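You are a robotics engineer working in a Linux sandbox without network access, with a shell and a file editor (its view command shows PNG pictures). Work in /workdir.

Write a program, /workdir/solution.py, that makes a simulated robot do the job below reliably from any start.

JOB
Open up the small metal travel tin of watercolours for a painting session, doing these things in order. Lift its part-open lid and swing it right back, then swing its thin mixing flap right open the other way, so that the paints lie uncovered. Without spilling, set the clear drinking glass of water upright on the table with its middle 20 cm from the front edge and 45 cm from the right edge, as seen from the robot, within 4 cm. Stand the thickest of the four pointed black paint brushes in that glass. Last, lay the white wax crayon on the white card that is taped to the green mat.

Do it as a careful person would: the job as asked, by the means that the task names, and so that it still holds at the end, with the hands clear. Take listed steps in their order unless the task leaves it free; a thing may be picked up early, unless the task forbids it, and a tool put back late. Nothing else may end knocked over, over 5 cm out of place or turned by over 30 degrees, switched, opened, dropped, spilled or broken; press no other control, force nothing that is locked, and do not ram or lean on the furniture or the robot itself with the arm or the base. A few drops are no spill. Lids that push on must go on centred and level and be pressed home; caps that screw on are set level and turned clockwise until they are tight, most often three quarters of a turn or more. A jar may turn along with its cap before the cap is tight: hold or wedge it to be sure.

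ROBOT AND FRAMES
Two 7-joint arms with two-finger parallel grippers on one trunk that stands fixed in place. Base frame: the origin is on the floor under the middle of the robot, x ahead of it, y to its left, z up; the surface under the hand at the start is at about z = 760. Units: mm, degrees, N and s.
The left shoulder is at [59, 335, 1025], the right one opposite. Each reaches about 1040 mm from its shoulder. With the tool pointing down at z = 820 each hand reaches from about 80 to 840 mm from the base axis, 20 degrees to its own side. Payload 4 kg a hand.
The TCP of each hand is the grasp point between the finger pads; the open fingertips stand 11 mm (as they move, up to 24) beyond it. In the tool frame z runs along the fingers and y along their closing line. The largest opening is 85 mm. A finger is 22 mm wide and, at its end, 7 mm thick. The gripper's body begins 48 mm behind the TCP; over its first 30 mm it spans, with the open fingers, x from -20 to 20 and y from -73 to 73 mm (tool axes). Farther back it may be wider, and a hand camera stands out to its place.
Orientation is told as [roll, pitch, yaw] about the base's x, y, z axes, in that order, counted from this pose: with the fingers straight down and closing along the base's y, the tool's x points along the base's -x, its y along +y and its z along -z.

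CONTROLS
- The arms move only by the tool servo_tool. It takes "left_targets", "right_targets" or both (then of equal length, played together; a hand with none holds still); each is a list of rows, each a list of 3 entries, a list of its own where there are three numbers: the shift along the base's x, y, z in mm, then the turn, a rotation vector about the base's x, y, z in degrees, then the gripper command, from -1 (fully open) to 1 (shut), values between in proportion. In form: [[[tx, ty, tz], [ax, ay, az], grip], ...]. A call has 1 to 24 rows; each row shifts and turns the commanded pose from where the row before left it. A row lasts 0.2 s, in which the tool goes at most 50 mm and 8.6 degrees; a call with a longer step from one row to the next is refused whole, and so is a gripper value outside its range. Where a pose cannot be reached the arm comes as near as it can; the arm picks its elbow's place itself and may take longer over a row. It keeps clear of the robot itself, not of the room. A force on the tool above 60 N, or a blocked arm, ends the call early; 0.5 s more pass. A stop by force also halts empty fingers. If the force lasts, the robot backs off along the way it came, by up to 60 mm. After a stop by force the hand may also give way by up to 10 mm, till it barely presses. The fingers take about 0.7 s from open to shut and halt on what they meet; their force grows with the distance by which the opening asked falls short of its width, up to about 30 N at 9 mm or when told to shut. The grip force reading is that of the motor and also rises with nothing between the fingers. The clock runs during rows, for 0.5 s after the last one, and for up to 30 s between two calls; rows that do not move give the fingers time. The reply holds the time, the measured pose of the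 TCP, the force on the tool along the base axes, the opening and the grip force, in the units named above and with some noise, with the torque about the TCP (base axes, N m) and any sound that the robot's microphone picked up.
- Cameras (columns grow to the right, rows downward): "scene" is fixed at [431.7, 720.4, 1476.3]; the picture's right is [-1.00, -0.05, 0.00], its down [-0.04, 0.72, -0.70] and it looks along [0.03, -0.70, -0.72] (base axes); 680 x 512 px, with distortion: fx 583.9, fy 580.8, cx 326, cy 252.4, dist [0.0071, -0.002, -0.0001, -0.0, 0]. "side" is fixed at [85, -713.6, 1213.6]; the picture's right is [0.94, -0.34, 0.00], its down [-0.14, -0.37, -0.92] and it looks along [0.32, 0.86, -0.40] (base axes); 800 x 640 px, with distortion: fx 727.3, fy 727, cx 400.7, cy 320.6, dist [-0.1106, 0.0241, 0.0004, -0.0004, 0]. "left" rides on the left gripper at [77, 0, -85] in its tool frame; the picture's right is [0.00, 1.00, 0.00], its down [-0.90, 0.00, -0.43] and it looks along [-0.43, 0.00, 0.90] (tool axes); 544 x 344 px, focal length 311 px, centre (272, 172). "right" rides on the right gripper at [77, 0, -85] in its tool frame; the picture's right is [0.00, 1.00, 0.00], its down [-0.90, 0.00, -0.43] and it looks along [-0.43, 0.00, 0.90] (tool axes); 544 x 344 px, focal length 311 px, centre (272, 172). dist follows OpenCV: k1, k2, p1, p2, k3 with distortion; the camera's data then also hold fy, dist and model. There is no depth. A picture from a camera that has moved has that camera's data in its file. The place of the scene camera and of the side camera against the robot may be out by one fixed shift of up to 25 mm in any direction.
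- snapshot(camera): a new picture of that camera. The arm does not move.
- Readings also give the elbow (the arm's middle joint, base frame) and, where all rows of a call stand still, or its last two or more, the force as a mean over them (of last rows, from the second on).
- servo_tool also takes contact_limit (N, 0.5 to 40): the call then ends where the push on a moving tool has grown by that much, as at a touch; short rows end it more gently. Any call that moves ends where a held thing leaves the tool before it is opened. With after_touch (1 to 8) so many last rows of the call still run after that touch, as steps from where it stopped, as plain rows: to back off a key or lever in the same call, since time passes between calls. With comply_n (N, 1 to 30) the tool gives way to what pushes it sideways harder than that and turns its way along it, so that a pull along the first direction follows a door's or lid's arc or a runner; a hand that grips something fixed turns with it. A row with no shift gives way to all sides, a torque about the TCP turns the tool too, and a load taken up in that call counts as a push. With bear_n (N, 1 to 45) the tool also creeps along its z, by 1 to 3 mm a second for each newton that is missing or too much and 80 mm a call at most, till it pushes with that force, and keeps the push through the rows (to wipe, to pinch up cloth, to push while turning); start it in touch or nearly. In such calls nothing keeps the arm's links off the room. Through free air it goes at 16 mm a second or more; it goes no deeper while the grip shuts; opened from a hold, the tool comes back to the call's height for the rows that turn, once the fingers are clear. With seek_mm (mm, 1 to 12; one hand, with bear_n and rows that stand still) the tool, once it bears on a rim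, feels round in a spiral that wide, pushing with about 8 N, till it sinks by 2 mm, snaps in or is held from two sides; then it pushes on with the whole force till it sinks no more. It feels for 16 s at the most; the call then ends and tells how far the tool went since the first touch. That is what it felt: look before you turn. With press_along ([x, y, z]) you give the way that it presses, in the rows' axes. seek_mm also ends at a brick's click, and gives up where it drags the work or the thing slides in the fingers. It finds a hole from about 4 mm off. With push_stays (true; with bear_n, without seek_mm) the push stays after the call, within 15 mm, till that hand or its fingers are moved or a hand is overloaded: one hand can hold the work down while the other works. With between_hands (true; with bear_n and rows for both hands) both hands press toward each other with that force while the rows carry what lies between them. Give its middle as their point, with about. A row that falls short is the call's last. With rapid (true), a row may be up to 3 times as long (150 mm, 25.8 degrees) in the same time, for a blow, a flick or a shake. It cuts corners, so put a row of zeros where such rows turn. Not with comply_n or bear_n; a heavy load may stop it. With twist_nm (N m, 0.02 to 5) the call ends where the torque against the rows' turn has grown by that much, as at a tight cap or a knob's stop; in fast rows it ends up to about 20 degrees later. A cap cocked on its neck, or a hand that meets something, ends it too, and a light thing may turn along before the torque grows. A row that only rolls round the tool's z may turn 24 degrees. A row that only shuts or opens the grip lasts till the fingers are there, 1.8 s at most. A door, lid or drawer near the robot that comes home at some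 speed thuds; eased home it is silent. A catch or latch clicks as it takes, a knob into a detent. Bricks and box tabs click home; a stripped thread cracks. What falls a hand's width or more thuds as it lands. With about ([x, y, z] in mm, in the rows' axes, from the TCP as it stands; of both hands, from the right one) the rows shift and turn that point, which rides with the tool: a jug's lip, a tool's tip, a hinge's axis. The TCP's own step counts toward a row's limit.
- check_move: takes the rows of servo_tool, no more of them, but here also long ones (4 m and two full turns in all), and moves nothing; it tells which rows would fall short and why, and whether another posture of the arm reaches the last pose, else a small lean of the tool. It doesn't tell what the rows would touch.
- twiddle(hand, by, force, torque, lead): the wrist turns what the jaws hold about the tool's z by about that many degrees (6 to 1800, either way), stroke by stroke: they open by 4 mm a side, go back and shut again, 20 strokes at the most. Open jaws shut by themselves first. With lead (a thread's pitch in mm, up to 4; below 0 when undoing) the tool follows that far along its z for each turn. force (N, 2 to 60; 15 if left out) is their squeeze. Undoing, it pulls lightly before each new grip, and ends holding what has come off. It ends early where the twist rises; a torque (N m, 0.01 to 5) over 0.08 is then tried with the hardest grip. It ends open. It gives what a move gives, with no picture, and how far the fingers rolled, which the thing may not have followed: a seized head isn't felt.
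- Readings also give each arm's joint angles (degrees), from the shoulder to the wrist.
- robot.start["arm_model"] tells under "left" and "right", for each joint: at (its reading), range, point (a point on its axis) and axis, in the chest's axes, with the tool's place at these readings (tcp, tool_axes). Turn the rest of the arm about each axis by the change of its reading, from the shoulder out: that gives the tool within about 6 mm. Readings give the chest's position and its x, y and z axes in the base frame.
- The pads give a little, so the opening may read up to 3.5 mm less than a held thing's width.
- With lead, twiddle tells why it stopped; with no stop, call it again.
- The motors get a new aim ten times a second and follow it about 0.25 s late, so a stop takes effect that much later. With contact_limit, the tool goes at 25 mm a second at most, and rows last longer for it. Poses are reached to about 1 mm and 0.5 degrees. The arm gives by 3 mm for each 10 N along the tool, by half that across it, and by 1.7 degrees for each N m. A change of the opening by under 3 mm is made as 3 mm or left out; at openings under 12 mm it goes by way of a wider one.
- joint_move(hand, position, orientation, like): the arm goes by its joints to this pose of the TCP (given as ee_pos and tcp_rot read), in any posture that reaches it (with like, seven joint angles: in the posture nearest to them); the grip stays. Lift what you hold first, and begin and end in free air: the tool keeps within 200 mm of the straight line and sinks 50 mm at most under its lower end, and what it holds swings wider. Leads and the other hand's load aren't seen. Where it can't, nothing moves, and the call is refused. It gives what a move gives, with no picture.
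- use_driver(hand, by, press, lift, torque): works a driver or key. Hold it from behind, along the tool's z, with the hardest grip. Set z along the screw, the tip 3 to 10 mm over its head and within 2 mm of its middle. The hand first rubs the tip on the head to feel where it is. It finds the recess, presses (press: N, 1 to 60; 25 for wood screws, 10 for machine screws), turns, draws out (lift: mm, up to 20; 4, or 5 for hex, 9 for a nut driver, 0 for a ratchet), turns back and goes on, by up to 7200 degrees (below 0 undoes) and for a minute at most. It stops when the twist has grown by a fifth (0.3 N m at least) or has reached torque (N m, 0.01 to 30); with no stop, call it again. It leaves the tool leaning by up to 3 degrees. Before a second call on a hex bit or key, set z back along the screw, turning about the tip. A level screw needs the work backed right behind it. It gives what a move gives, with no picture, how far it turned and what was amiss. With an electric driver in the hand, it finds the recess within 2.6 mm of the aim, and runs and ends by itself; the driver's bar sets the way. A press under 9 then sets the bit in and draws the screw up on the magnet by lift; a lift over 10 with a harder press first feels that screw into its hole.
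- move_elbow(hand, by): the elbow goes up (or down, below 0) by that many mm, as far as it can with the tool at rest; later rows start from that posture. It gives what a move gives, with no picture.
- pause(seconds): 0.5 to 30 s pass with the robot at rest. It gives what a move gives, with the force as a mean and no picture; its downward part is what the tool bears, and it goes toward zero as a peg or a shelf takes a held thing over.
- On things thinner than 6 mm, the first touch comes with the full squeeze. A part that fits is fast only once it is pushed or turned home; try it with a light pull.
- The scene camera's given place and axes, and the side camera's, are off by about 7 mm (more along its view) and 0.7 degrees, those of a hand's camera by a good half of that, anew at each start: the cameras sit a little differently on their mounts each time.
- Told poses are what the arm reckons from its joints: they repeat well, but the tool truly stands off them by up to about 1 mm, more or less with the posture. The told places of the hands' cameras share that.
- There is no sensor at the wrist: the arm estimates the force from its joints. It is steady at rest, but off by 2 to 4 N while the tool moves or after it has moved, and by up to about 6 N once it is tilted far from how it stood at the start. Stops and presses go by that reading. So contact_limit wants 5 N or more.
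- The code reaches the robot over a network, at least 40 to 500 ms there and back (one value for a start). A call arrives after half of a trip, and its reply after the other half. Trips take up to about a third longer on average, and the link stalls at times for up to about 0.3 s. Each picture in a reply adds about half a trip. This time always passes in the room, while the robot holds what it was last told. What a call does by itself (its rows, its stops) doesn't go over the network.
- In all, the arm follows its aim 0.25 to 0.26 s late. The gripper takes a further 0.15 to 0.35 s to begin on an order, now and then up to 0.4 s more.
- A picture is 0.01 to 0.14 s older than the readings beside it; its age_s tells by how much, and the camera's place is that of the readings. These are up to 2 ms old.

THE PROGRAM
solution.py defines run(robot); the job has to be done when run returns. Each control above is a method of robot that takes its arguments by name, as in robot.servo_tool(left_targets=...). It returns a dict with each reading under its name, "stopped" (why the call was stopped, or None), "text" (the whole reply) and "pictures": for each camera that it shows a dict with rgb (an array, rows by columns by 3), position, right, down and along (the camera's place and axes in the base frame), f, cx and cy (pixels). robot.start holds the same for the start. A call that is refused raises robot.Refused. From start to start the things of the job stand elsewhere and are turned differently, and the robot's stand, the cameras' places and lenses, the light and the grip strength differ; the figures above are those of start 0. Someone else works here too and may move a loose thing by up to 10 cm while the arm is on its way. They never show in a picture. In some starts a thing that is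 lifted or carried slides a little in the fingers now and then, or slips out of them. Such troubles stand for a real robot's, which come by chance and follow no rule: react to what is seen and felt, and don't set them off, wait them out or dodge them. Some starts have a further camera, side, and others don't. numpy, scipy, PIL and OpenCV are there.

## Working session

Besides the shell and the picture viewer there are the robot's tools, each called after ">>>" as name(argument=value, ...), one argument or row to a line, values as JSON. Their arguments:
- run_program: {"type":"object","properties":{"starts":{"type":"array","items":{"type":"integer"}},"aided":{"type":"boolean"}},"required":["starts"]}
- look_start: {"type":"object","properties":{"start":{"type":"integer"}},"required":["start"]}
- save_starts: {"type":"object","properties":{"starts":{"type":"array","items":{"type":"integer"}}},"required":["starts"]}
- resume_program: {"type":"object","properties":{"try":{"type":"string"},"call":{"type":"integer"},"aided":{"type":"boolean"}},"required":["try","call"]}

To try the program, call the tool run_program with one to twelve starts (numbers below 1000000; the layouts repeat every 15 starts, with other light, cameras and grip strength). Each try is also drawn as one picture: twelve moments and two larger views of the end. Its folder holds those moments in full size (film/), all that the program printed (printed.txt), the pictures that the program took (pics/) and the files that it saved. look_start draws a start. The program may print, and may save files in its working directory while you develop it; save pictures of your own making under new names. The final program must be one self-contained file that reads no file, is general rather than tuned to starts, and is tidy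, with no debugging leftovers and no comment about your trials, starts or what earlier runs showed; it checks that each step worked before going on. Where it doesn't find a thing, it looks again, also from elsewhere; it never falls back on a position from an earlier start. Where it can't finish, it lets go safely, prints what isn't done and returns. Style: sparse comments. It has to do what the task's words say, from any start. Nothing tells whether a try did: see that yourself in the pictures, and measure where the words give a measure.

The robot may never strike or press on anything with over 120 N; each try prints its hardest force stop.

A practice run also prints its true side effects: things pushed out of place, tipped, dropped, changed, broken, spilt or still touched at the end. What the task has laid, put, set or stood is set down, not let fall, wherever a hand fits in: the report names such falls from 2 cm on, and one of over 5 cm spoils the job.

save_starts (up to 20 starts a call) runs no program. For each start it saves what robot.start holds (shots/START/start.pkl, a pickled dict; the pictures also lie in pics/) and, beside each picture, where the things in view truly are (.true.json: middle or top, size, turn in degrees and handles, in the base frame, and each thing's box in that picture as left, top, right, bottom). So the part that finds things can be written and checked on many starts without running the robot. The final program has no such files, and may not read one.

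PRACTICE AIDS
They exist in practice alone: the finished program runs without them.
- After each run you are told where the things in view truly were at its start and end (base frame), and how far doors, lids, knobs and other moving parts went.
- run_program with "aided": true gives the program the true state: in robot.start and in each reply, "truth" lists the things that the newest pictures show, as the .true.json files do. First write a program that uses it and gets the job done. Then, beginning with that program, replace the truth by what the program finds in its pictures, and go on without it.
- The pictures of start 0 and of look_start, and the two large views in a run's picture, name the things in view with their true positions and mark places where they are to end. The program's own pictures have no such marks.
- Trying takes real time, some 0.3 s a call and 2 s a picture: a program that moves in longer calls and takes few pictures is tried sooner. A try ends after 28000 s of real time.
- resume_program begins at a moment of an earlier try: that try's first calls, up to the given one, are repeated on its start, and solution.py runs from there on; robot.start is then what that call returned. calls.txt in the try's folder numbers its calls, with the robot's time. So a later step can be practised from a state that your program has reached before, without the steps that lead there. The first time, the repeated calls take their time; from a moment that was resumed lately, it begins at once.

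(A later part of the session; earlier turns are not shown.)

View /workdir/v/sc0.png

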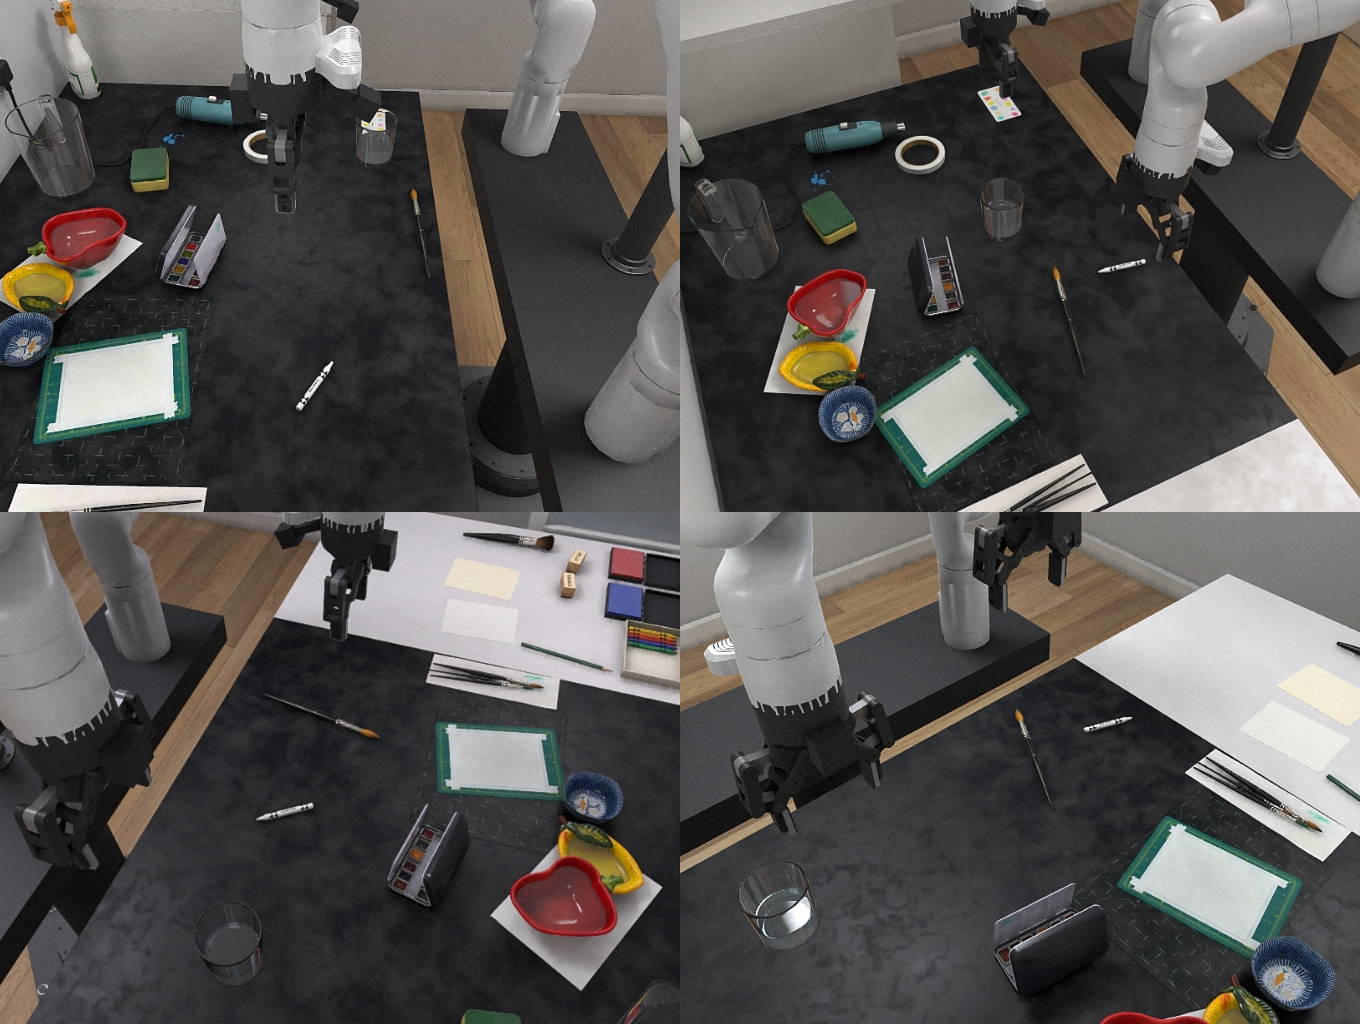

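View /workdir/v/sc1.png

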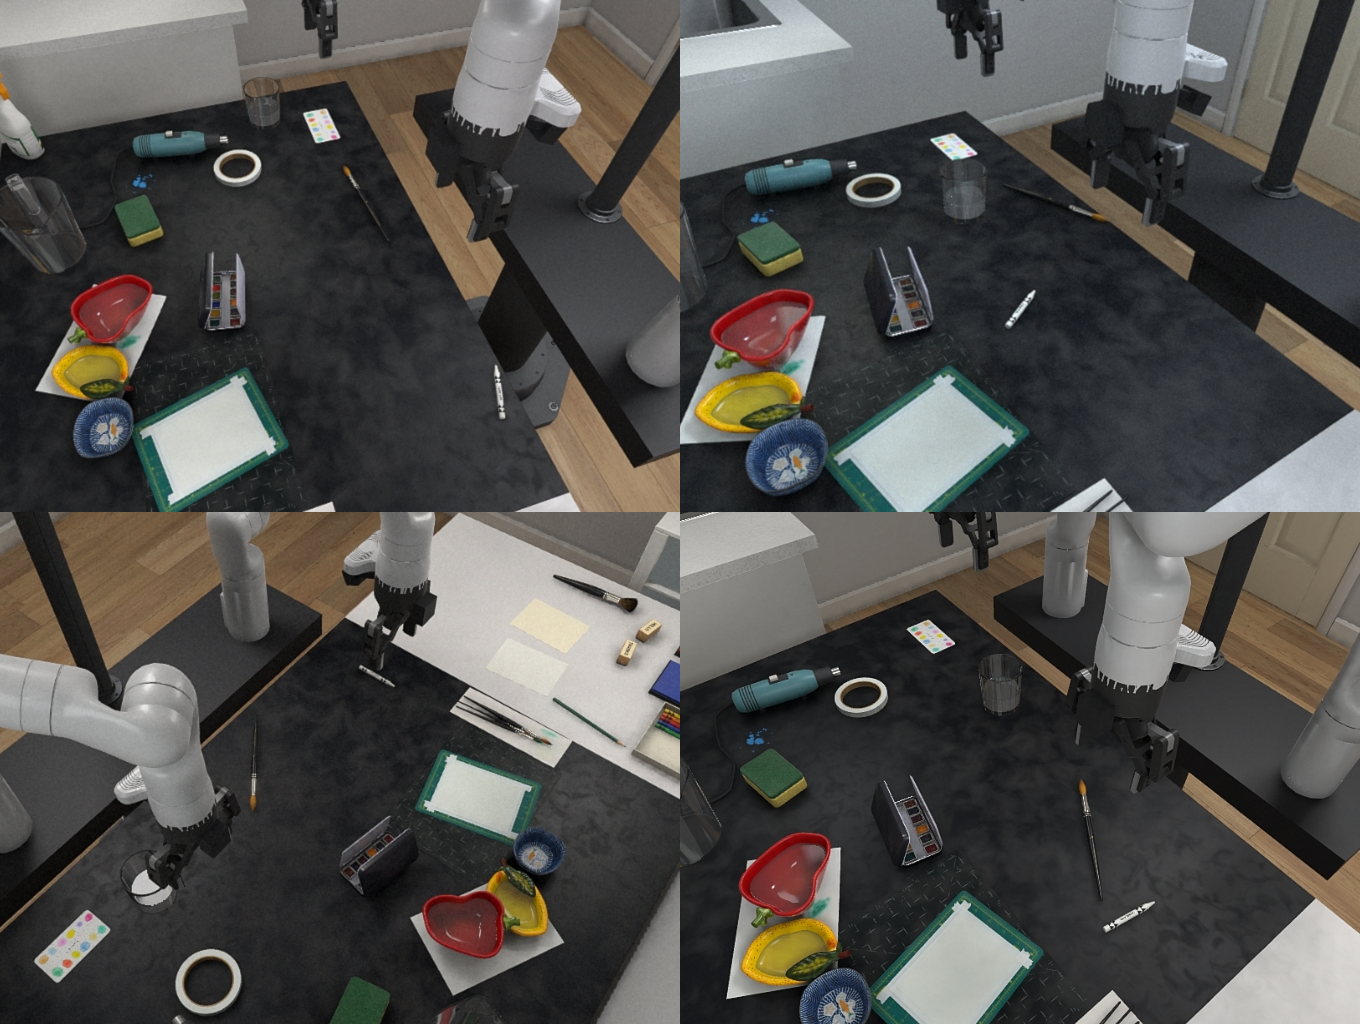

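View /workdir/v/sc2.png

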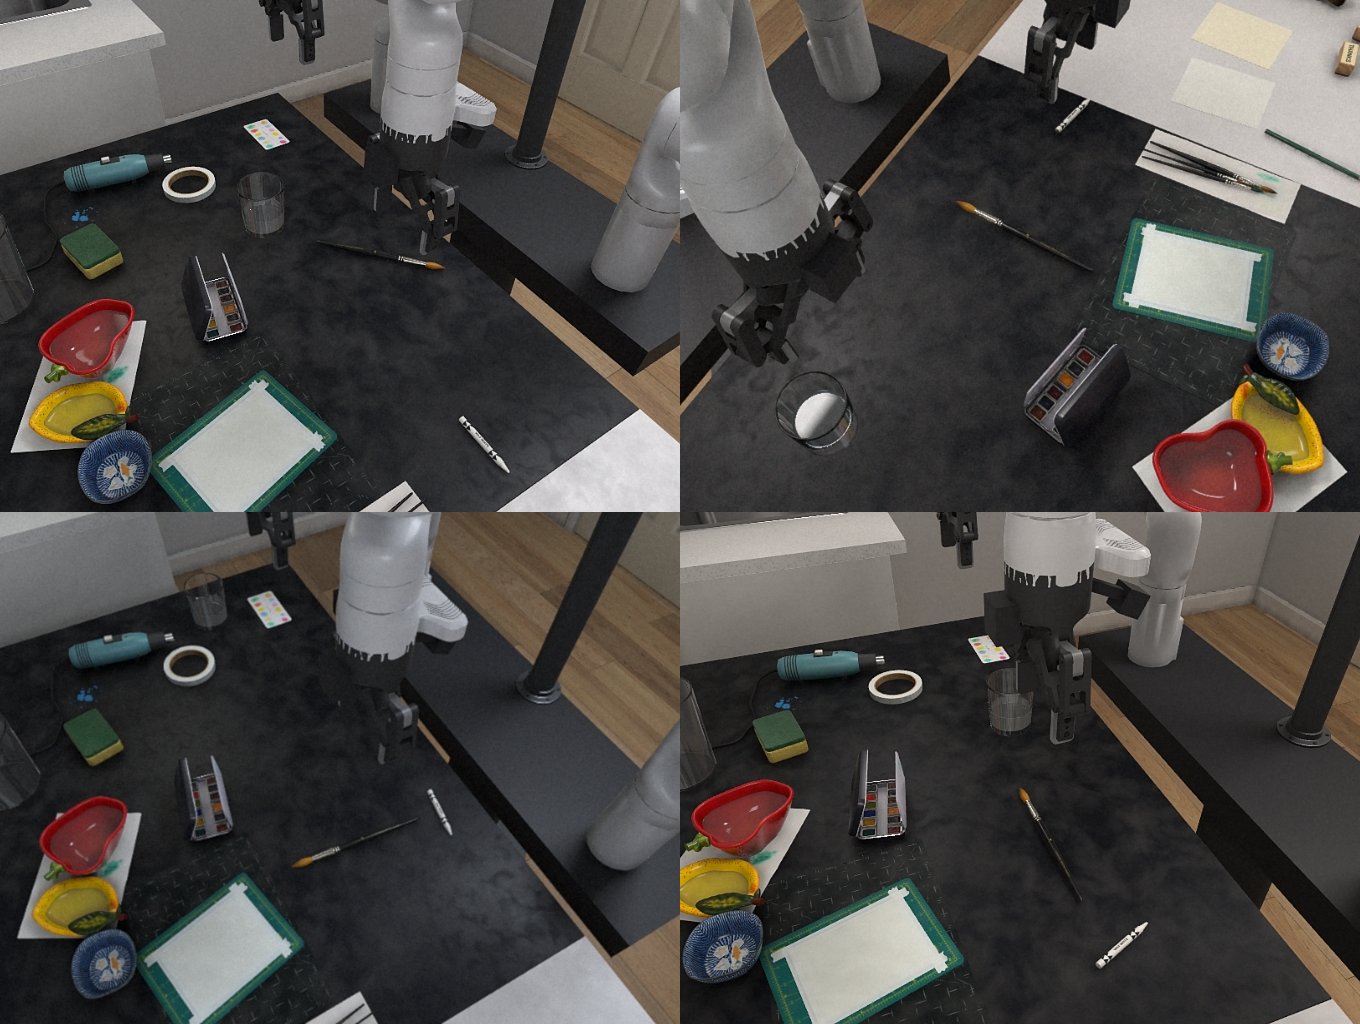

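View /workdir/v/sc3.png

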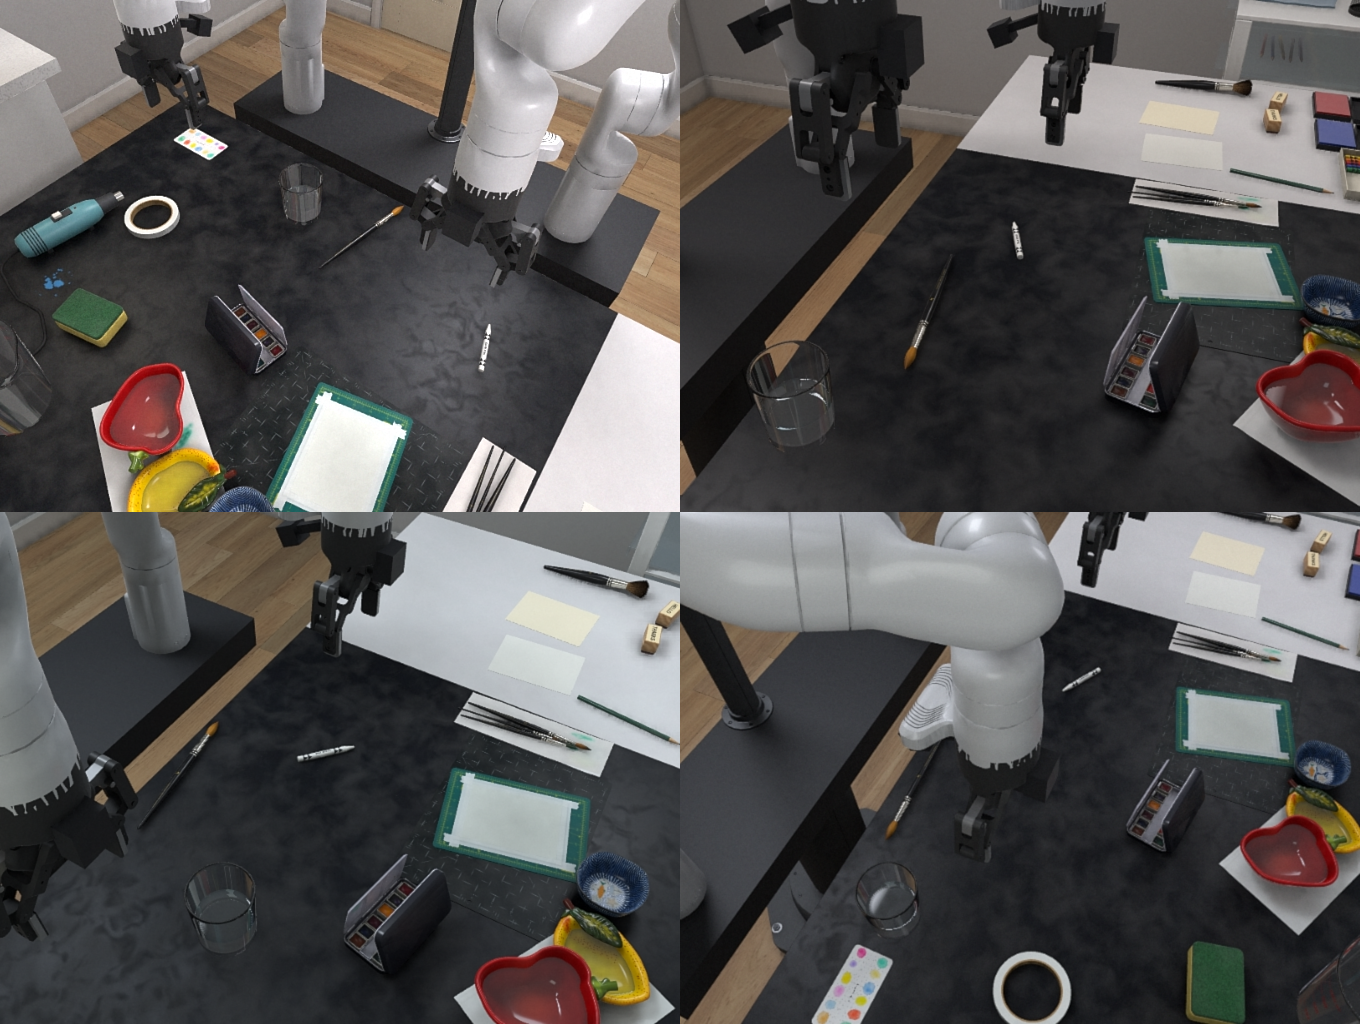

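```bash
cd /workdir; cat > tab.py <<'E'
import json,glob,pickle,sys
for s in sorted(int(p.split('/')[1]) for p in glob.glob('shots/*')):
    T={}
    for f in glob.glob(f'shots/{s}/pics/*.true.json'):
        for t in json.load(open(f))['things']:
            T[t['name']+('' if 'centre' in t else '_top')]=t
    d=pickle.load(open(f'shots/{s}/start.pkl','rb'))
    print('==',s,list(d['pictures']),d['left_ee_pos'],d['left_tcp_rot'],d['right_ee_pos'],d['right_tcp_rot'],d['chest position'],d['pictures']['left']['f'],d['pictures']['left']['rgb'].shape)
    for n in ['watercolour tin lid','mixing flap']:
        t=T.get(n); print('  ',n,t and (t['pivot'],t['axis'],t['now'],t['handles']))
    for n in ['brush glass','thick paint brush','white wax crayon','watercolour card']:
        t=T.get(n); print('  ',n,t and (t['centre'],t['size'],t['yaw']))
    t=T.get('front of the craft table_top'); print('  ',t)
    if s==0: print(list(T))
E
python3 tab.py
```

```text
== 0 ['scene', 'right', 'left', 'side'] [506.9, 195.5, 1054.3] [0.0, -0.1, 0.0] [525.7, -135.6, 1005.8] [-0.1, -0.1, 0.1] [0.0, 0.0, 1024.7] 310.9 (344, 544, 3)
   watercolour tin lid ([715.0, 60.0, 773.0], [0.19, 0.98, 0.0], 70.0, [[693.0, 64.0, 840.0]])
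   mixing flap ([648.0, 73.0, 773.0], [-0.19, -0.98, 0.0], 85.0, [[652.0, 72.0, 834.0]])
   brush glass ([381.0, -238.0, 806.0], [80.0, 78.0, 92.0], 127.0)
   thick paint brush ([304.0, -29.0, 766.0], [225.0, 11.0, 11.0], -87.0)
   white wax crayon ([472.0, 290.0, 764.0], [88.0, 8.0, 8.0], -120.0)
   watercolour card ([747.0, 296.0, 764.0], [108.0, 140.0, 0.0], -76.0)
   {'name': 'front of the craft table', 'top': [405.0, 250.0, 760.0], 'size': [1460.0, 240.0], 'yaw': -90.0}
['watercolour tin lid', 'mixing flap', 'brush glass', 'front of the craft table_top', 'thick paint brush', 'brush glass_top', 'white wax crayon', 'watercolour card', 'roll of paper tape', 'brown paint pan', 'dark indigo paint pan', 'dark green paint pan', 'red paint pan', 'crimson paint pan', 'dark violet paint pan', 'heat tool switch']
== 1 ['scene', 'right', 'left', 'side'] [473.4, 266.2, 1003.2] [0.0, 0.1, 0.0] [518.7, -160.3, 988.7] [0.0, 0.1, 0.0] [0.1, 0.1, 1024.7] 310.9 (344, 544, 3)
   watercolour tin lid ([765.0, 60.0, 773.0], [0.19, 0.98, 0.0], 70.0, [[743.0, 64.0, 840.0]])
   mixing flap ([698.0, 73.0, 773.0], [-0.19, -0.98, 0.0], 85.0, [[702.0, 72.0, 834.0]])
   brush glass ([571.0, -16.0, 806.0], [80.0, 78.0, 92.0], 78.0)
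   thick paint brush ([555.0, 217.0, 766.0], [225.0, 11.0, 11.0], -104.0)
   white wax crayon ([418.0, 159.0, 764.0], [88.0, 8.0, 8.0], -9.0)
   watercolour card ([797.0, 296.0, 764.0], [108.0, 140.0, 0.0], -76.0)
   {'name': 'front of the craft table', 'top': [455.0, 250.0, 760.0], 'size': [1460.0, 240.0], 'yaw': -90.0}
== 2 ['scene', 'right', 'left', 'side'] [498.3, 218.4, 1017.9] [-0.1, 0.0, 0.1] [409.5, -209.8, 1090.7] [0.0, -0.1, -0.1] [-0.0, -0.1, 1024.7] 310.9 (344, 544, 3)
   watercolour tin lid ([715.0, 10.0, 773.0], [0.19, 0.98, 0.0], 70.0, [[693.0, 14.0, 840.0]])
   mixing flap ([648.0, 23.0, 773.0], [-0.19, -0.98, 0.0], 85.0, [[652.0, 22.0, 834.0]])
   brush glass ([481.0, -194.0, 806.0], [80.0, 78.0, 92.0], -167.0)
   thick paint brush ([445.0, 244.0, 766.0], [225.0, 11.0, 11.0], -8.0)
   white wax crayon ([459.0, 39.0, 764.0], [88.0, 8.0, 8.0], -144.0)
   watercolour card ([747.0, 246.0, 764.0], [108.0, 140.0, 0.0], -76.0)
   {'name': 'front of the craft table', 'top': [405.0, 200.0, 760.0], 'size': [1460.0, 240.0], 'yaw': -90.0}
== 3 ['scene', 'right', 'left', 'side'] [433.9, 151.6, 1078.8] [0.0, 0.0, 0.0] [513.3, -180.1, 1009.1] [-0.1, -0.2, 0.0] [-0.1, 0.2, 1024.8] 310.9 (344, 544, 3)
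   watercolour tin lid ([715.0, -40.0, 773.0], [0.19, 0.98, 0.0], 70.0, [[693.0, -36.0, 840.0]])
   mixing flap ([648.0, -27.0, 773.0], [-0.19, -0.98, 0.0], 85.0, [[652.0, -28.0, 834.0]])
   brush glass ([447.0, -253.0, 806.0], [80.0, 78.0, 92.0], 168.0)
   thick paint brush ([416.0, 183.0, 766.0], [225.0, 11.0, 11.0], 152.0)
   white wax crayon ([445.0, 327.0, 764.0], [88.0, 8.0, 8.0], 70.0)
   watercolour card ([747.0, 196.0, 764.0], [108.0, 140.0, 0.0], -76.0)
   {'name': 'front of the craft table', 'top': [405.0, 150.0, 760.0], 'size': [1460.0, 240.0], 'yaw': -90.0}
== 4 ['scene', 'right', 'left', 'side'] [424.5, 178.6, 1093.1] [0.0, 0.0, 0.1] [474.2, -266.1, 1068.3] [0.0, -0.1, 0.0] [0.0, -0.1, 1024.9] 310.9 (344, 544, 3)
   watercolour tin lid ([765.0, 10.0, 773.0], [0.19, 0.98, 0.0], 70.0, [[743.0, 14.0, 840.0]])
   mixing flap ([698.0, 23.0, 773.0], [-0.19, -0.98, 0.0], 85.0, [[702.0, 22.0, 834.0]])
   brush glass ([552.0, -455.0, 806.0], [80.0, 78.0, 92.0], -23.0)
   thick paint brush ([415.0, -140.0, 766.0], [225.0, 11.0, 11.0], -86.0)
   white wax crayon ([346.0, 308.0, 764.0], [88.0, 8.0, 8.0], -111.0)
   watercolour card ([797.0, 246.0, 764.0], [108.0, 140.0, 0.0], -76.0)
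   {'name': 'front of the craft table', 'top': [455.0, 200.0, 760.0], 'size': [1460.0, 240.0], 'yaw': -90.0}
== 5 ['scene', 'right', 'left', 'side'] [517.2, 169.3, 999.1] [0.0, -0.1, 0.1] [476.6, -261.1, 1016.3] [0.0, 0.0, -0.1] [0.0, -0.1, 1024.8] 310.9 (344, 544, 3)
   watercolour tin lid ([765.0, -40.0, 773.0], [0.19, 0.98, 0.0], 70.0, [[743.0, -36.0, 840.0]])
   mixing flap ([698.0, -27.0, 773.0], [-0.19, -0.98, 0.0], 85.0, [[702.0, -28.0, 834.0]])
   brush glass ([531.0, -209.0, 806.0], [80.0, 78.0, 92.0], -5.0)
   thick paint brush ([376.0, -151.0, 766.0], [225.0, 11.0, 11.0], 116.0)
   white wax crayon ([580.0, 58.0, 764.0], [88.0, 8.0, 8.0], -150.0)
   watercolour card ([797.0, 196.0, 764.0], [108.0, 140.0, 0.0], -76.0)
   {'name': 'front of the craft table', 'top': [455.0, 150.0, 760.0], 'size': [1460.0, 240.0], 'yaw': -90.0}
== 6 ['scene', 'right', 'left', 'side'] [499.3, 214.9, 1057.4] [-0.1, -0.1, 0.0] [493.2, -226.9, 1001.3] [0.1, -0.1, -0.2] [-0.1, -0.0, 1025.1] 310.9 (344, 544, 3)
   watercolour tin lid ([665.0, 10.0, 773.0], [0.19, 0.98, 0.0], 70.0, [[643.0, 14.0, 840.0]])
   mixing flap ([598.0, 23.0, 773.0], [-0.19, -0.98, 0.0], 85.0, [[602.0, 22.0, 834.0]])
   brush glass ([374.0, -257.0, 806.0], [80.0, 78.0, 92.0], -16.0)
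   thick paint brush ([324.0, 50.0, 766.0], [225.0, 11.0, 11.0], -51.0)
   white wax crayon ([381.0, 369.0, 764.0], [88.0, 8.0, 8.0], 0.0)
   watercolour card ([697.0, 246.0, 764.0], [108.0, 140.0, 0.0], -76.0)
   {'name': 'front of the craft table', 'top': [355.0, 200.0, 760.0], 'size': [1460.0, 240.0], 'yaw': -90.0}
== 7 ['scene', 'right', 'left', 'side'] [493.7, 227.4, 1005.4] [0.0, -0.1, 0.0] [425.9, -173.7, 1072.5] [0.1, -0.1, 0.0] [0.2, 0.0, 1024.9] 310.9 (344, 544, 3)
   watercolour tin lid ([715.0, 10.0, 773.0], [0.19, 0.98, 0.0], 70.0, [[693.0, 14.0, 840.0]])
   mixing flap ([648.0, 23.0, 773.0], [-0.19, -0.98, 0.0], 85.0, [[652.0, 22.0, 834.0]])
   brush glass ([387.0, -134.0, 806.0], [80.0, 78.0, 92.0], -159.0)
   thick paint brush ([459.0, 194.0, 766.0], [225.0, 11.0, 11.0], -125.0)
   white wax crayon ([507.0, 328.0, 764.0], [88.0, 8.0, 8.0], 171.0)
   watercolour card ([747.0, 246.0, 764.0], [108.0, 140.0, 0.0], -76.0)
   {'name': 'front of the craft table', 'top': [405.0, 200.0, 760.0], 'size': [1460.0, 240.0], 'yaw': -90.0}
== 8 ['scene', 'right', 'left', 'side'] [482.7, 249.8, 989.1] [0.0, 0.0, -0.1] [453.8, -74.7, 1086.3] [0.0, 0.0, 0.0] [0.1, -0.1, 1024.9] 310.9 (344, 544, 3)
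   watercolour tin lid ([715.0, 60.0, 773.0], [0.19, 0.98, 0.0], 70.0, [[693.0, 64.0, 840.0]])
   mixing flap ([648.0, 73.0, 773.0], [-0.19, -0.98, 0.0], 85.0, [[652.0, 72.0, 834.0]])
   brush glass ([525.0, -78.0, 806.0], [80.0, 78.0, 92.0], -96.0)
   thick paint brush ([395.0, 99.0, 766.0], [225.0, 11.0, 11.0], 131.0)
   white wax crayon ([485.0, 452.0, 764.0], [88.0, 8.0, 8.0], 90.0)
   watercolour card ([747.0, 296.0, 764.0], [108.0, 140.0, 0.0], -76.0)
   {'name': 'front of the craft table', 'top': [405.0, 250.0, 760.0], 'size': [1460.0, 240.0], 'yaw': -90.0}
== 9 ['scene', 'right', 'left', 'side'] [486.3, 241.4, 1058.9] [0.0, 0.0, 0.0] [442.1, -126.4, 1077.9] [-0.1, 0.0, 0.0] [0.1, 0.1, 1024.8] 310.9 (344, 544, 3)
   watercolour tin lid ([665.0, 10.0, 773.0], [0.19, 0.98, 0.0], 70.0, [[643.0, 14.0, 840.0]])
   mixing flap ([598.0, 23.0, 773.0], [-0.19, -0.98, 0.0], 85.0, [[602.0, 22.0, 834.0]])
   brush glass ([392.0, -166.0, 806.0], [80.0, 78.0, 92.0], -62.0)
   thick paint brush ([462.0, 190.0, 766.0], [225.0, 11.0, 11.0], 178.0)
   white wax crayon ([423.0, 428.0, 764.0], [88.0, 8.0, 8.0], 80.0)
   watercolour card ([697.0, 246.0, 764.0], [108.0, 140.0, 0.0], -76.0)
   {'name': 'front of the craft table', 'top': [355.0, 200.0, 760.0], 'size': [1460.0, 240.0], 'yaw': -90.0}
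== 10 ['scene', 'right', 'left', 'side'] [440.2, 133.2, 1060.9] [0.0, 0.0, 0.0] [407.3, -213.0, 1082.1] [0.0, -0.1, 0.1] [0.0, -0.0, 1024.9] 310.9 (344, 544, 3)
   watercolour tin lid ([665.0, -40.0, 773.0], [0.19, 0.98, 0.0], 70.0, [[643.0, -36.0, 840.0]])
   mixing flap ([598.0, -27.0, 773.0], [-0.19, -0.98, 0.0], 85.0, [[602.0, -28.0, 834.0]])
   brush glass ([456.0, -475.0, 806.0], [80.0, 78.0, 92.0], -70.0)
   thick paint brush ([440.0, 139.0, 766.0], [225.0, 11.0, 11.0], -5.0)
   white wax crayon ([291.0, 155.0, 764.0], [88.0, 8.0, 8.0], 80.0)
   watercolour card ([697.0, 196.0, 764.0], [108.0, 140.0, 0.0], -76.0)
   {'name': 'front of the craft table', 'top': [355.0, 150.0, 760.0], 'size': [1460.0, 240.0], 'yaw': -90.0}
== 11 ['scene', 'right', 'left', 'side'] [516.6, 167.1, 1043.3] [0.0, 0.1, 0.0] [493.1, -228.8, 1061.6] [0.0, -0.1, 0.0] [-0.1, 0.1, 1025.0] 310.9 (344, 544, 3)
   watercolour tin lid ([715.0, -40.0, 773.0], [0.19, 0.98, 0.0], 70.0, [[693.0, -36.0, 840.0]])
   mixing flap ([648.0, -27.0, 773.0], [-0.19, -0.98, 0.0], 85.0, [[652.0, -28.0, 834.0]])
   brush glass ([429.0, -176.0, 806.0], [80.0, 78.0, 92.0], -16.0)
   thick paint brush ([474.0, 101.0, 766.0], [225.0, 11.0, 11.0], -90.0)
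   white wax crayon ([454.0, 286.0, 764.0], [88.0, 8.0, 8.0], -159.0)
   watercolour card ([747.0, 196.0, 764.0], [108.0, 140.0, 0.0], -76.0)
   {'name': 'front of the craft table', 'top': [405.0, 150.0, 760.0], 'size': [1460.0, 240.0], 'yaw': -90.0}
== 12 ['scene', 'right', 'left', 'side'] [476.8, 260.7, 1005.8] [0.0, 0.0, 0.0] [495.6, -223.3, 1021.3] [0.1, 0.0, -0.1] [-0.1, 0.1, 1024.8] 310.9 (344, 544, 3)
   watercolour tin lid ([665.0, 10.0, 773.0], [0.19, 0.98, 0.0], 70.0, [[643.0, 14.0, 840.0]])
   mixing flap ([598.0, 23.0, 773.0], [-0.19, -0.98, 0.0], 85.0, [[602.0, 22.0, 834.0]])
   brush glass ([359.0, -92.0, 806.0], [80.0, 78.0, 92.0], -108.0)
   thick paint brush ([340.0, 38.0, 766.0], [225.0, 11.0, 11.0], 170.0)
   white wax crayon ([416.0, 324.0, 764.0], [88.0, 8.0, 8.0], -163.0)
   watercolour card ([697.0, 246.0, 764.0], [108.0, 140.0, 0.0], -76.0)
   {'name': 'front of the craft table', 'top': [355.0, 200.0, 760.0], 'size': [1460.0, 240.0], 'yaw': -90.0}
== 13 ['scene', 'right', 'left', 'side'] [523.9, 144.9, 984.4] [0.0, 0.0, 0.1] [424.6, -176.4, 1081.0] [0.0, 0.0, 0.0] [0.0, 0.1, 1024.8] 310.9 (344, 544, 3)
   watercolour tin lid ([715.0, -40.0, 773.0], [0.19, 0.98, 0.0], 70.0, [[693.0, -36.0, 840.0]])
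   mixing flap ([648.0, -27.0, 773.0], [-0.19, -0.98, 0.0], 85.0, [[652.0, -28.0, 834.0]])
   brush glass ([338.0, -225.0, 806.0], [80.0, 78.0, 92.0], -1.0)
   thick paint brush ([396.0, -4.0, 766.0], [225.0, 11.0, 11.0], -83.0)
   white wax crayon ([458.0, 178.0, 764.0], [88.0, 8.0, 8.0], 113.0)
   watercolour card ([747.0, 196.0, 764.0], [108.0, 140.0, 0.0], -76.0)
   {'name': 'front of the craft table', 'top': [405.0, 150.0, 760.0], 'size': [1460.0, 240.0], 'yaw': -90.0}
== 14 ['scene', 'right', 'left', 'side'] [500.2, 212.4, 1019.5] [0.0, 0.0, 0.0] [491.8, -231.7, 1041.8] [0.0, 0.0, 0.0] [0.1, 0.1, 1024.8] 310.9 (344, 544, 3)
   watercolour tin lid ([715.0, 10.0, 773.0], [0.19, 0.98, 0.0], 70.0, [[693.0, 14.0, 840.0]])
   mixing flap ([648.0, 23.0, 773.0], [-0.19, -0.98, 0.0], 85.0, [[652.0, 22.0, 834.0]])
   brush glass ([511.0, -93.0, 806.0], [80.0, 78.0, 92.0], -94.0)
   thick paint brush ([303.0, 79.0, 766.0], [225.0, 11.0, 11.0], 98.0)
   white wax crayon ([463.0, 221.0, 764.0], [88.0, 8.0, 8.0], 48.0)
   watercolour card ([747.0, 246.0, 764.0], [108.0, 140.0, 0.0], -76.0)
   {'name': 'front of the craft table', 'top': [405.0, 200.0, 760.0], 'size': [1460.0, 240.0], 'yaw': -90.0}
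== 15 ['scene', 'right', 'left', 'side'] [479.4, 254.8, 1049.2] [0.0, 0.1, -0.1] [513.6, -178.4, 1035.1] [0.0, 0.0, -0.1] [0.1, 0.0, 1024.9] 310.9 (344, 544, 3)
   watercolour tin lid ([715.0, 60.0, 773.0], [0.19, 0.98, 0.0], 70.0, [[693.0, 64.0, 840.0]])
   mixing flap ([648.0, 73.0, 773.0], [-0.19, -0.98, 0.0], 85.0, [[652.0, 72.0, 834.0]])
   brush glass ([381.0, -238.0, 806.0], [80.0, 78.0, 92.0], 127.0)
   thick paint brush ([304.0, -29.0, 766.0], [225.0, 11.0, 11.0], -87.0)
   white wax crayon ([472.0, 290.0, 764.0], [88.0, 8.0, 8.0], -120.0)
   watercolour card ([747.0, 296.0, 764.0], [108.0, 140.0, 0.0], -76.0)
   {'name': 'front of the craft table', 'top': [405.0, 250.0, 760.0], 'size': [1460.0, 240.0], 'yaw': -90.0}
== 16 ['scene', 'right', 'left', 'side'] [483.3, 247.0, 1031.6] [-0.3, 0.0, -0.1] [451.8, -86.6, 1033.2] [0.0, 0.0, -0.1] [-0.0, 0.1, 1024.8] 310.9 (344, 544, 3)
   watercolour tin lid ([765.0, 60.0, 773.0], [0.19, 0.98, 0.0], 70.0, [[743.0, 64.0, 840.0]])
   mixing flap ([698.0, 73.0, 773.0], [-0.19, -0.98, 0.0], 85.0, [[702.0, 72.0, 834.0]])
   brush glass ([571.0, -16.0, 806.0], [80.0, 78.0, 92.0], 78.0)
   thick paint brush ([555.0, 217.0, 766.0], [225.0, 11.0, 11.0], -104.0)
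   white wax crayon ([418.0, 159.0, 764.0], [88.0, 8.0, 8.0], -9.0)
   watercolour card ([797.0, 296.0, 764.0], [108.0, 140.0, 0.0], -76.0)
   {'name': 'front of the craft table', 'top': [455.0, 250.0, 760.0], 'size': [1460.0, 240.0], 'yaw': -90.0}
== 17 ['scene', 'right', 'left', 'side'] [521.6, 251.9, 1021.7] [0.0, 0.0, 0.0] [502.9, -207.1, 1006.1] [0.0, 0.0, -0.1] [0.1, -0.1, 1024.7] 310.9 (344, 544, 3)
   watercolour tin lid ([715.0, 10.0, 773.0], [0.19, 0.98, 0.0], 70.0, [[693.0, 14.0, 840.0]])
   mixing flap ([648.0, 23.0, 773.0], [-0.19, -0.98, 0.0], 85.0, [[652.0, 22.0, 834.0]])
   brush glass ([481.0, -194.0, 806.0], [80.0, 78.0, 92.0], -167.0)
   thick paint brush ([445.0, 244.0, 766.0], [225.0, 11.0, 11.0], -8.0)
   white wax crayon ([459.0, 39.0, 764.0], [88.0, 8.0, 8.0], -144.0)
   watercolour card ([747.0, 246.0, 764.0], [108.0, 140.0, 0.0], -76.0)
   {'name': 'front of the craft table', 'top': [405.0, 200.0, 760.0], 'size': [1460.0, 240.0], 'yaw': -90.0}
== 18 ['scene', 'right', 'left', 'side'] [436.1, 146.3, 1073.2] [0.0, 0.0, 0.1] [482.2, -250.9, 1026.5] [0.0, 0.0, -0.1] [0.1, 0.0, 1024.9] 310.9 (344, 544, 3)
   watercolour tin lid ([715.0, -40.0, 773.0], [0.19, 0.98, 0.0], 70.0, [[693.0, -36.0, 840.0]])
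   mixing flap ([648.0, -27.0, 773.0], [-0.19, -0.98, 0.0], 85.0, [[652.0, -28.0, 834.0]])
   brush glass ([447.0, -253.0, 806.0], [80.0, 78.0, 92.0], 168.0)
   thick paint brush ([416.0, 183.0, 766.0], [225.0, 11.0, 11.0], 152.0)
   white wax crayon ([445.0, 327.0, 764.0], [88.0, 8.0, 8.0], 70.0)
   watercolour card ([747.0, 196.0, 764.0], [108.0, 140.0, 0.0], -76.0)
   {'name': 'front of the craft table', 'top': [405.0, 150.0, 760.0], 'size': [1460.0, 240.0], 'yaw': -90.0}
== 19 ['scene', 'right', 'left', 'side'] [440.9, 131.2, 1064.5] [0.0, 0.1, 0.0] [533.1, -330.5, 1012.9] [0.0, -0.1, 0.0] [0.0, 0.1, 1024.8] 310.9 (344, 544, 3)
   watercolour tin lid ([765.0, 10.0, 773.0], [0.19, 0.98, 0.0], 70.0, [[743.0, 14.0, 840.0]])
   mixing flap ([698.0, 23.0, 773.0], [-0.19, -0.98, 0.0], 85.0, [[702.0, 22.0, 834.0]])
   brush glass ([552.0, -455.0, 806.0], [80.0, 78.0, 92.0], -23.0)
   thick paint brush ([415.0, -140.0, 766.0], [225.0, 11.0, 11.0], -86.0)
   white wax crayon ([346.0, 308.0, 764.0], [88.0, 8.0, 8.0], -111.0)
   watercolour card ([797.0, 246.0, 764.0], [108.0, 140.0, 0.0], -76.0)
   {'name': 'front of the craft table', 'top': [455.0, 200.0, 760.0], 'size': [1460.0, 240.0], 'yaw': -90.0}
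```

```bash
cd /workdir; cat > solution.py <<'E'
import numpy as np
from scipy.spatial.transform import Rotation as Rot
R0=np.diag([-1.,1,-1])
def ori(r,p,y): return Rot.from_euler('xyz',[r,p,y],degrees=True).as_matrix()@R0
def run(robot):
    st=robot.start
    def rows(h,p,R,g,n=None):
        p0=np.array(st[h+'_ee_pos']); Rc=ori(*st[h+'_tcp_rot'])
        d=np.array(p)-p0; rv=Rot.from_matrix(R@Rc.T).as_rotvec(degrees=True)
        n=n or int(max(np.linalg.norm(d)/40,np.linalg.norm(rv)/8))+1
        return [[(d/n).tolist(),(rv/n).tolist(),g]]*n
    def show(r):
        print({k:v for k,v in r.items() if k not in('pictures','truth','text')},list(r.get('pictures',{})));print(r['text'][:1500]);print()
    L=rows('left',[290,250,1170],ori(0,0,0),-1,10);Rr=rows('right',[290,-250,1170],ori(0,0,0),-1,10)
    show(robot.check_move(left_targets=L,right_targets=Rr))
    show(robot.check_move(left_targets=[[[0,0,-200],[0,0,-90],-1],[[500,0,0],[0,0,90],-1]]))
    show(robot.check_move(left_targets=[[[0,0,-200],[0,0,170],-1],[[0,0,0],[0,0,100],-1]]))
    st=robot.servo_tool(left_targets=L,right_targets=Rr); show(st)
    for c in ['left','right','scene','side']:
        r=robot.snapshot(camera=c)
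    show(r)
    print(r.get('truth'))
    st=r
    for h,p,o in [('right',[381,-238,950],(0,0,0)),('right',[381,-238,900],(0,0,0)),('left',[620,70,950],(0,0,0)),('left',[700,70,950],(0,0,0)),('left',[472,290,880],(0,0,60)),('left',[304,-29,950],(0,0,0))]:
        st=robot.servo_tool(**{h+'_targets':rows(h,p,ori(*o),-1)}); print(p,st[h+'_ee_pos'],st[h+'_tcp_rot'],st['time'],st['stopped'],st[h+'_wrist_force'],st[h+'_joint angles'])
        st=robot.snapshot(camera=h); print(st[h+'_ee_pos'],st['time'])
        if p[2]==900:
            st=robot.servo_tool(**{h+'_targets':rows(h,[400,-400,1000],ori(*o),0)});print(st['right_opening'])
            st=robot.snapshot(camera=h)
            st=robot.servo_tool(**{h+'_targets':[[[0,0,0],[0,0,0],1]]});print(st['right_opening'])
            st=robot.snapshot(camera=h)
            st=robot.snapshot(camera='side')
E
```

```text
(no output)
```

>>> run_program(
  starts=[0],
  aided=true,
)

```text
start 0: the program crashed; ended at 5 s after 8 calls; force stops 0; side effects: none; picture: runs/002_start0/film.png
truly, at the start (base frame, mm): watercolour tin lid middle [711.0, 61.0, 809.0], turned to 70.0 degrees (shut 0.0, open 180.0); mixing flap middle [649.0, 73.0, 804.0], turned to 85.0 degrees (shut 0.0, open 180.0); brush glass middle [381.0, -238.0, 806.0], turned 127.0 degrees; front of the craft table top [405.0, 250.0, 760.0], turned -90.0 degrees; thick paint brush middle [304.0, -29.0, 766.0], turned -87.0 degrees; brush glass top [381.0, -238.0, 772.0], turned 127.0 degrees; white wax crayon middle [472.0, 290.0, 764.0], turned -120.0 degrees; watercolour card middle [747.0, 296.0, 764.0], turned -76.0 degrees; roll of paper tape middle [595.0, -260.0, 766.0], turned -90.0 degrees; brown paint pan middle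 [655.0, 23.0, 766.0], turned -101.0 degrees; dark indigo paint pan middle [658.0, 39.0, 766.0], turned -101.0 degrees; dark green paint pan middle [690.0, 18.0, 766.0], turned -101.0 degrees; red paint pan middle [693.0, 38.0, 766.0], turned -101.0 degrees; crimson paint pan middle [673.0, 117.0, 766.0], turned -101.0 degrees; dark violet paint pan middle [669.0, 96.0, 766.0], turned -101.0 degrees; heat tool switch middle [719.0, -353.0, 815.0], slid to 0.0 (shut 0.0, open 12.0)
truly, at the end (base frame, mm): watercolour tin lid middle [711.0, 61.0, 809.0], turned to 70.0 degrees (shut 0.0, open 180.0); mixing flap middle [649.0, 73.0, 804.0], turned to 85.0 degrees (shut 0.0, open 180.0); brush glass middle [381.0, -238.0, 806.0], turned 127.0 degrees; front of the craft table top [405.0, 250.0, 760.0], turned -90.0 degrees; thick paint brush middle [304.0, -29.0, 766.0], turned -87.0 degrees; brush glass top [381.0, -238.0, 772.0], turned 127.0 degrees; white wax crayon middle [472.0, 290.0, 764.0], turned -120.0 degrees; watercolour card middle [747.0, 296.0, 764.0], turned -76.0 degrees; colour swatch card middle [380.0, -350.0, 760.0], turned -90.0 degrees
truly, parts that move: watercolour tin lid turns from 0 (shut) to 180 (open) degrees: 70 at the start, 70 to 70 on the way, 70 at the end; mixing flap turns from 0 (shut) to 180 (open) degrees: 85 at the start, 85 to 85 on the way, 85 at the end; heat tool switch slides from 0 (shut) to 12 (open) mm: 0 at the start, 0 to 0 on the way, 0 at the end

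right_moment: [0.14, -0.26, -0.11]
right_opening: 85.3
right_grasp_force: 0.1
right_joint angles: [-21.3, -10.8, -30.2, 91.6, -5.4, 97.4, 170.8]
right_elbow: [-19.1, -305.9, 1436.8]
left joints allow a turn about the tool's z of: [0.0, -360.0]
right joints allow a turn about the tool's z of: [360.0, -10.0]
chest position: [0.1, 0.0, 1024.7]
chest axes: [[1.0, 0.0, -0.0001], [0.0, 1.0, 0.0], [0.0001, 0.0, 1.0]]

{'stopped': None, 'taken': ''} ['side']
taken

[{'name': 'watercolour tin lid', 'centre': [711.0, 61.0, 809.0], 'handles': [[693.0, 64.0, 840.0]], 'moves': 'turns', 'axis': [0.19, 0.98, 0.0], 'pivot': [715.0, 60.0, 773.0], 'now': 70.0, 'shut_open': [0.0, 180.0]}, {'name': 'mixing flap', 'centre': [649.0, 73.0, 804.0], 'handles': [[652.0, 72.0, 834.0]], 'moves': 'turns', 'axis': [-0.19, -0.98, 0.0], 'pivot': [648.0, 73.0, 773.0], 'now': 85.0, 'shut_open': [0.0, 180.0]}, {'name': 'brush glass', 'centre': [381.0, -238.0, 806.0], 'size': [80.0, 78.0, 92.0], 'yaw': 127.0, 'tilt': 0, 'foot_top_z': [760.0, 852.0]}, {'name': 'front of the craft table', 'top': [405.0, 250.0, 760.0], 'size': [1460.0, 240.0], 'yaw': -90.0}, {'name': 'thick paint brush', 'centre': [304.0, -29.0, 766.0], 'size': [225.0, 11.0, 11.0], 'yaw': -87.0, 'tilt': 0, 'foot_top_z': [759.0, 772.0]}, {'name': 'brush glass', 'top': [381.0, -238.0, 772.0], 'size': [49.0, 49.0], 'yaw': 127.0}, {'name': 'white wax crayon', 'centre': [472.0, 290.0, 764.0], 'size': [88.0, 8.0, 8.0], 'yaw': -120.0, 'tilt': 0, 'foot_top_z': [760.0, 768.0]}, {'name': 'watercolour card', 'centre': [747.0, 296.0, 764.0], 'size': [108.0, 140.0, 0.0], 'yaw': -76.0, 'tilt': 0, 'foot_top_z': [763.0, 764.0]}, {'name': 'colour swatch card', 'centre': [380.0, -350.0, 760.0], 'size': [110.0, 56.0, 0.0], 'yaw': -90.0, 'tilt': 0, 'foot_top_z':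 [760.0, 760.0]}]
Traceback (most recent call last):
  File "solution.py", line 25, in run
    st=robot.servo_tool(**{h+'_targets':rows(h,p,ori(*o),-1)}); print(p,st[h+'_ee_pos'],st[h+'_tcp_rot'],st['time'],st['stopped'],st[h+'_wrist_force'],st[h+'_joint angles'])
                                        ~~~~^^^^^^^^^^^^^^^^
  File "solution.py", line 8, in rows
    p0=np.array(st[h+'_ee_pos']); Rc=ori(*st[h+'_tcp_rot'])
                ~~^^^^^^^^^^^^^
KeyError: 'right_ee_pos'
```

```bash
cd /workdir; head -c 5000 runs/002_start0/printed.txt; ls runs/002_start0 runs/002_start0/pics; cat runs/002_start0/calls.txt | cut -c1-200; sed -i "s/^    st=r$//; s/st=robot.snapshot(camera=h); print.*/robot.snapshot(camera=h)/; s/st=robot.snapshot/robot.snapshot/; s/    print(r.get('truth'))//; s/    show(robot.check_move.*//; s/; show(st)//" solution.py
```

```text
{'stopped': None, 'every row is in reach': ''} []
every row is in reach

{'stopped': None, 'left hand would fall short': 'row 1, 2 (row 1: joint 6, 7 at its end (1 is at the shoulder); short by 33.0 mm and 15.0 degrees; no clear posture reaches the last pose from here)'} []
left hand would fall short: row 1, 2 (row 1: joint 6, 7 at its end (1 is at the shoulder); short by 33.0 mm and 15.0 degrees; no clear posture reaches the last pose from here)

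{'stopped': None, 'every row is in reach': ''} []
every row is in reach

{'stopped': None, 'time': 3.5, 'left_ee_pos': [290.0, 250.9, 1170.5], 'left_tcp_rot': [-0.1, -0.2, 0.0], 'left_wrist_force': [0.5, -0.1, 0.2], 'left_moment': [0.12, -0.01, -0.02], 'left_opening': 85.3, 'left_grasp_force': 0.0, 'left_joint angles': [-29.7, -11.7, -35.5, 91.3, -6.9, 97.9, 173.7], 'left_elbow': [-20.2, 291.9, 1436.0], 'right_ee_pos': [289.4, -249.6, 1169.3], 'right_tcp_rot': [0.0, -0.3, 0.1], 'right_wrist_force': [-1.2, -0.6, 0.9], 'right_moment': [0.14, -0.26, -0.11], 'right_opening': 85.3, 'right_grasp_force': 0.1, 'right_joint angles': [-21.3, -10.8, -30.2, 91.6, -5.4, 97.4, 170.8], 'right_elbow': [-19.1, -305.9, 1436.8], "left joints allow a turn about the tool's z of": [0.0, -360.0], "right joints allow a turn about the tool's z of": [360.0, -10.0], 'chest position': [0.1, 0.0, 1024.7], 'chest axes': [[1.0, 0.0, -0.0001], [0.0, 1.0, 0.0], [0.0001, 0.0, 1.0]]} []
time: 3.5
left_ee_pos: [290.0, 250.9, 1170.5]
left_tcp_rot: [-0.1, -0.2, 0.0]
left_wrist_force: [0.5, -0.1, 0.2]
left_moment: [0.12, -0.01, -0.02]
left_opening: 85.3
left_grasp_force: 0.0
left_joint angles: [-29.7, -11.7, -35.5, 91.3, -6.9, 97.9, 173.7]
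left_elbow: [-20.2, 291.9, 1436.0]
right_ee_pos: [289.4, -249.6, 1169.3]
right_tcp_rot: [0.0, -0.3, 0.1]
right_wrist_force: [-1.2, -0.6, 0.9]
right_moment: [0.14, -0.26, -0.11]
right_opening: 85.3
right_grasp_force: 0.1
right_joint angles: [-21.3, -10.8, -30.2, 91.6, -5.4, 97.4, 170.8]
right_elbow: [-19.1, -305.9, 1436.8]
left joints allow a turn about the tool's z of: [0.0, -360.0]
right joints allow a turn about the tool's z of: [360.0, -10.0]
chest position: [0.1, 0.0, 1024.7]
chest axes: [[1.0, 0.0, -0.0001], [0.0, 1.0, 0.0], [0.0001, 0.0, 1.0]]

{'stopped': None, 'taken': ''} ['side']
taken

[{'name': 'watercolour tin lid', 'centre': [711.0, 61.0, 809.0], 'handles': [[693.0, 64.0, 840.0]], 'moves': 'turns', 'axis': [0.19, 0.98, 0.0], 'pivot': [715.0, 60.0, 773.0], 'now': 70.0, 'shut_open': [0.0, 180.0]}, {'name': 'mixing flap', 'centre': [649.0, 73.0, 804.0], 'handles': [[652.0, 72.0, 834.0]], 'moves': 'turns', 'axis': [-0.19, -0.98, 0.0], 'pivot': [648.0, 73.0, 773.0], 'now': 85.0, 'shut_open': [0.0, 180.0]}, {'name': 'brush glass', 'centre': [381.0, -238.0, 806.0], 'size': [80.0, 78.0, 92.0], 'yaw': 127.0, 'tilt': 0, 'foot_top_z': [760.0, 852.0]}, {'name': 'front of the craft table', 'top': [405.0, 250.0, 760.0], 'size': [1460.0, 240.0], 'yaw': -90.0}, {'name': 'thick paint brush', 'centre': [304.0, -29.0, 766.0], 'size': [225.0, 11.0, 11.0], 'yaw': -87.0, 'tilt': 0, 'foot_top_z': [759.0, 772.0]}, {'name': 'brush glass', 'top': [381.0, -238.0, 772.0], 'size': [49.0, 49.0], 'yaw': 127.0}, {'name': 'white wax crayon', 'centre': [472.0, 290.0, 764.0], 'size': [88.0, 8.0, 8.0], 'yaw': -120.0, 'tilt': 0, 'foot_top_z': [760.0, 768.0]}, {'name': 'watercolour card', 'centre': [747.0, 296.0, 764.0], 'size': [108.0, 140.0, 0.0], 'yaw': -76.0, 'tilt': 0, 'foot_top_z': [763.0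, 764.0]}, {'name': 'colour swatch card', 'centre': [380.0, -350.0, 760.0], 'size': [110.0, 56.0, 0.0], 'yaw': -90.0, 'tilt': 0, 'foot_top_z': [760.0, 760.0]}]
Traceback (most recent call last):
  File "solution.py", line 25, in run
    st=robot.servo_tool(**{h+'_targets':rows(h,p,ori(*o),-1)}); print(p,st[h+'_ee_pos'],st[h+'_tcp_rot'],st['time'],st['stopped'],st[h+'_wrist_force'],st[h+'_joint angles'])
                                        ~~~~^^^^^^^^^^^^^^^^
  File "solution.py", line 8, in rows
    p0=np.array(st[h+'_ee_pos']); Rc=ori(*st[h+'_tcp_rot'])
                ~~^^^^^^^^^^^^^
KeyError: 'right_ee_pos'
runs/002_start0:
calls.txt
film
film.png
pics
printed.txt
solution.py

runs/002_start0/pics:
000_left.json
000_left.png
000_right.json
000_right.png
000_scene.json
000_scene.png
000_side.json
000_side.png
005_left.json
005_left.png
006_right.json
006_right.png
007_scene.json
007_scene.png
008_side.json
008_side.png
1 0.2 s check_move
2 0.4 s check_move
3 0.7 s check_move
4 3.5 s servo_tool
5 3.8 s snapshot
6 4.2 s snapshot
7 4.5 s snapshot
8 4.9 s snapshot
```

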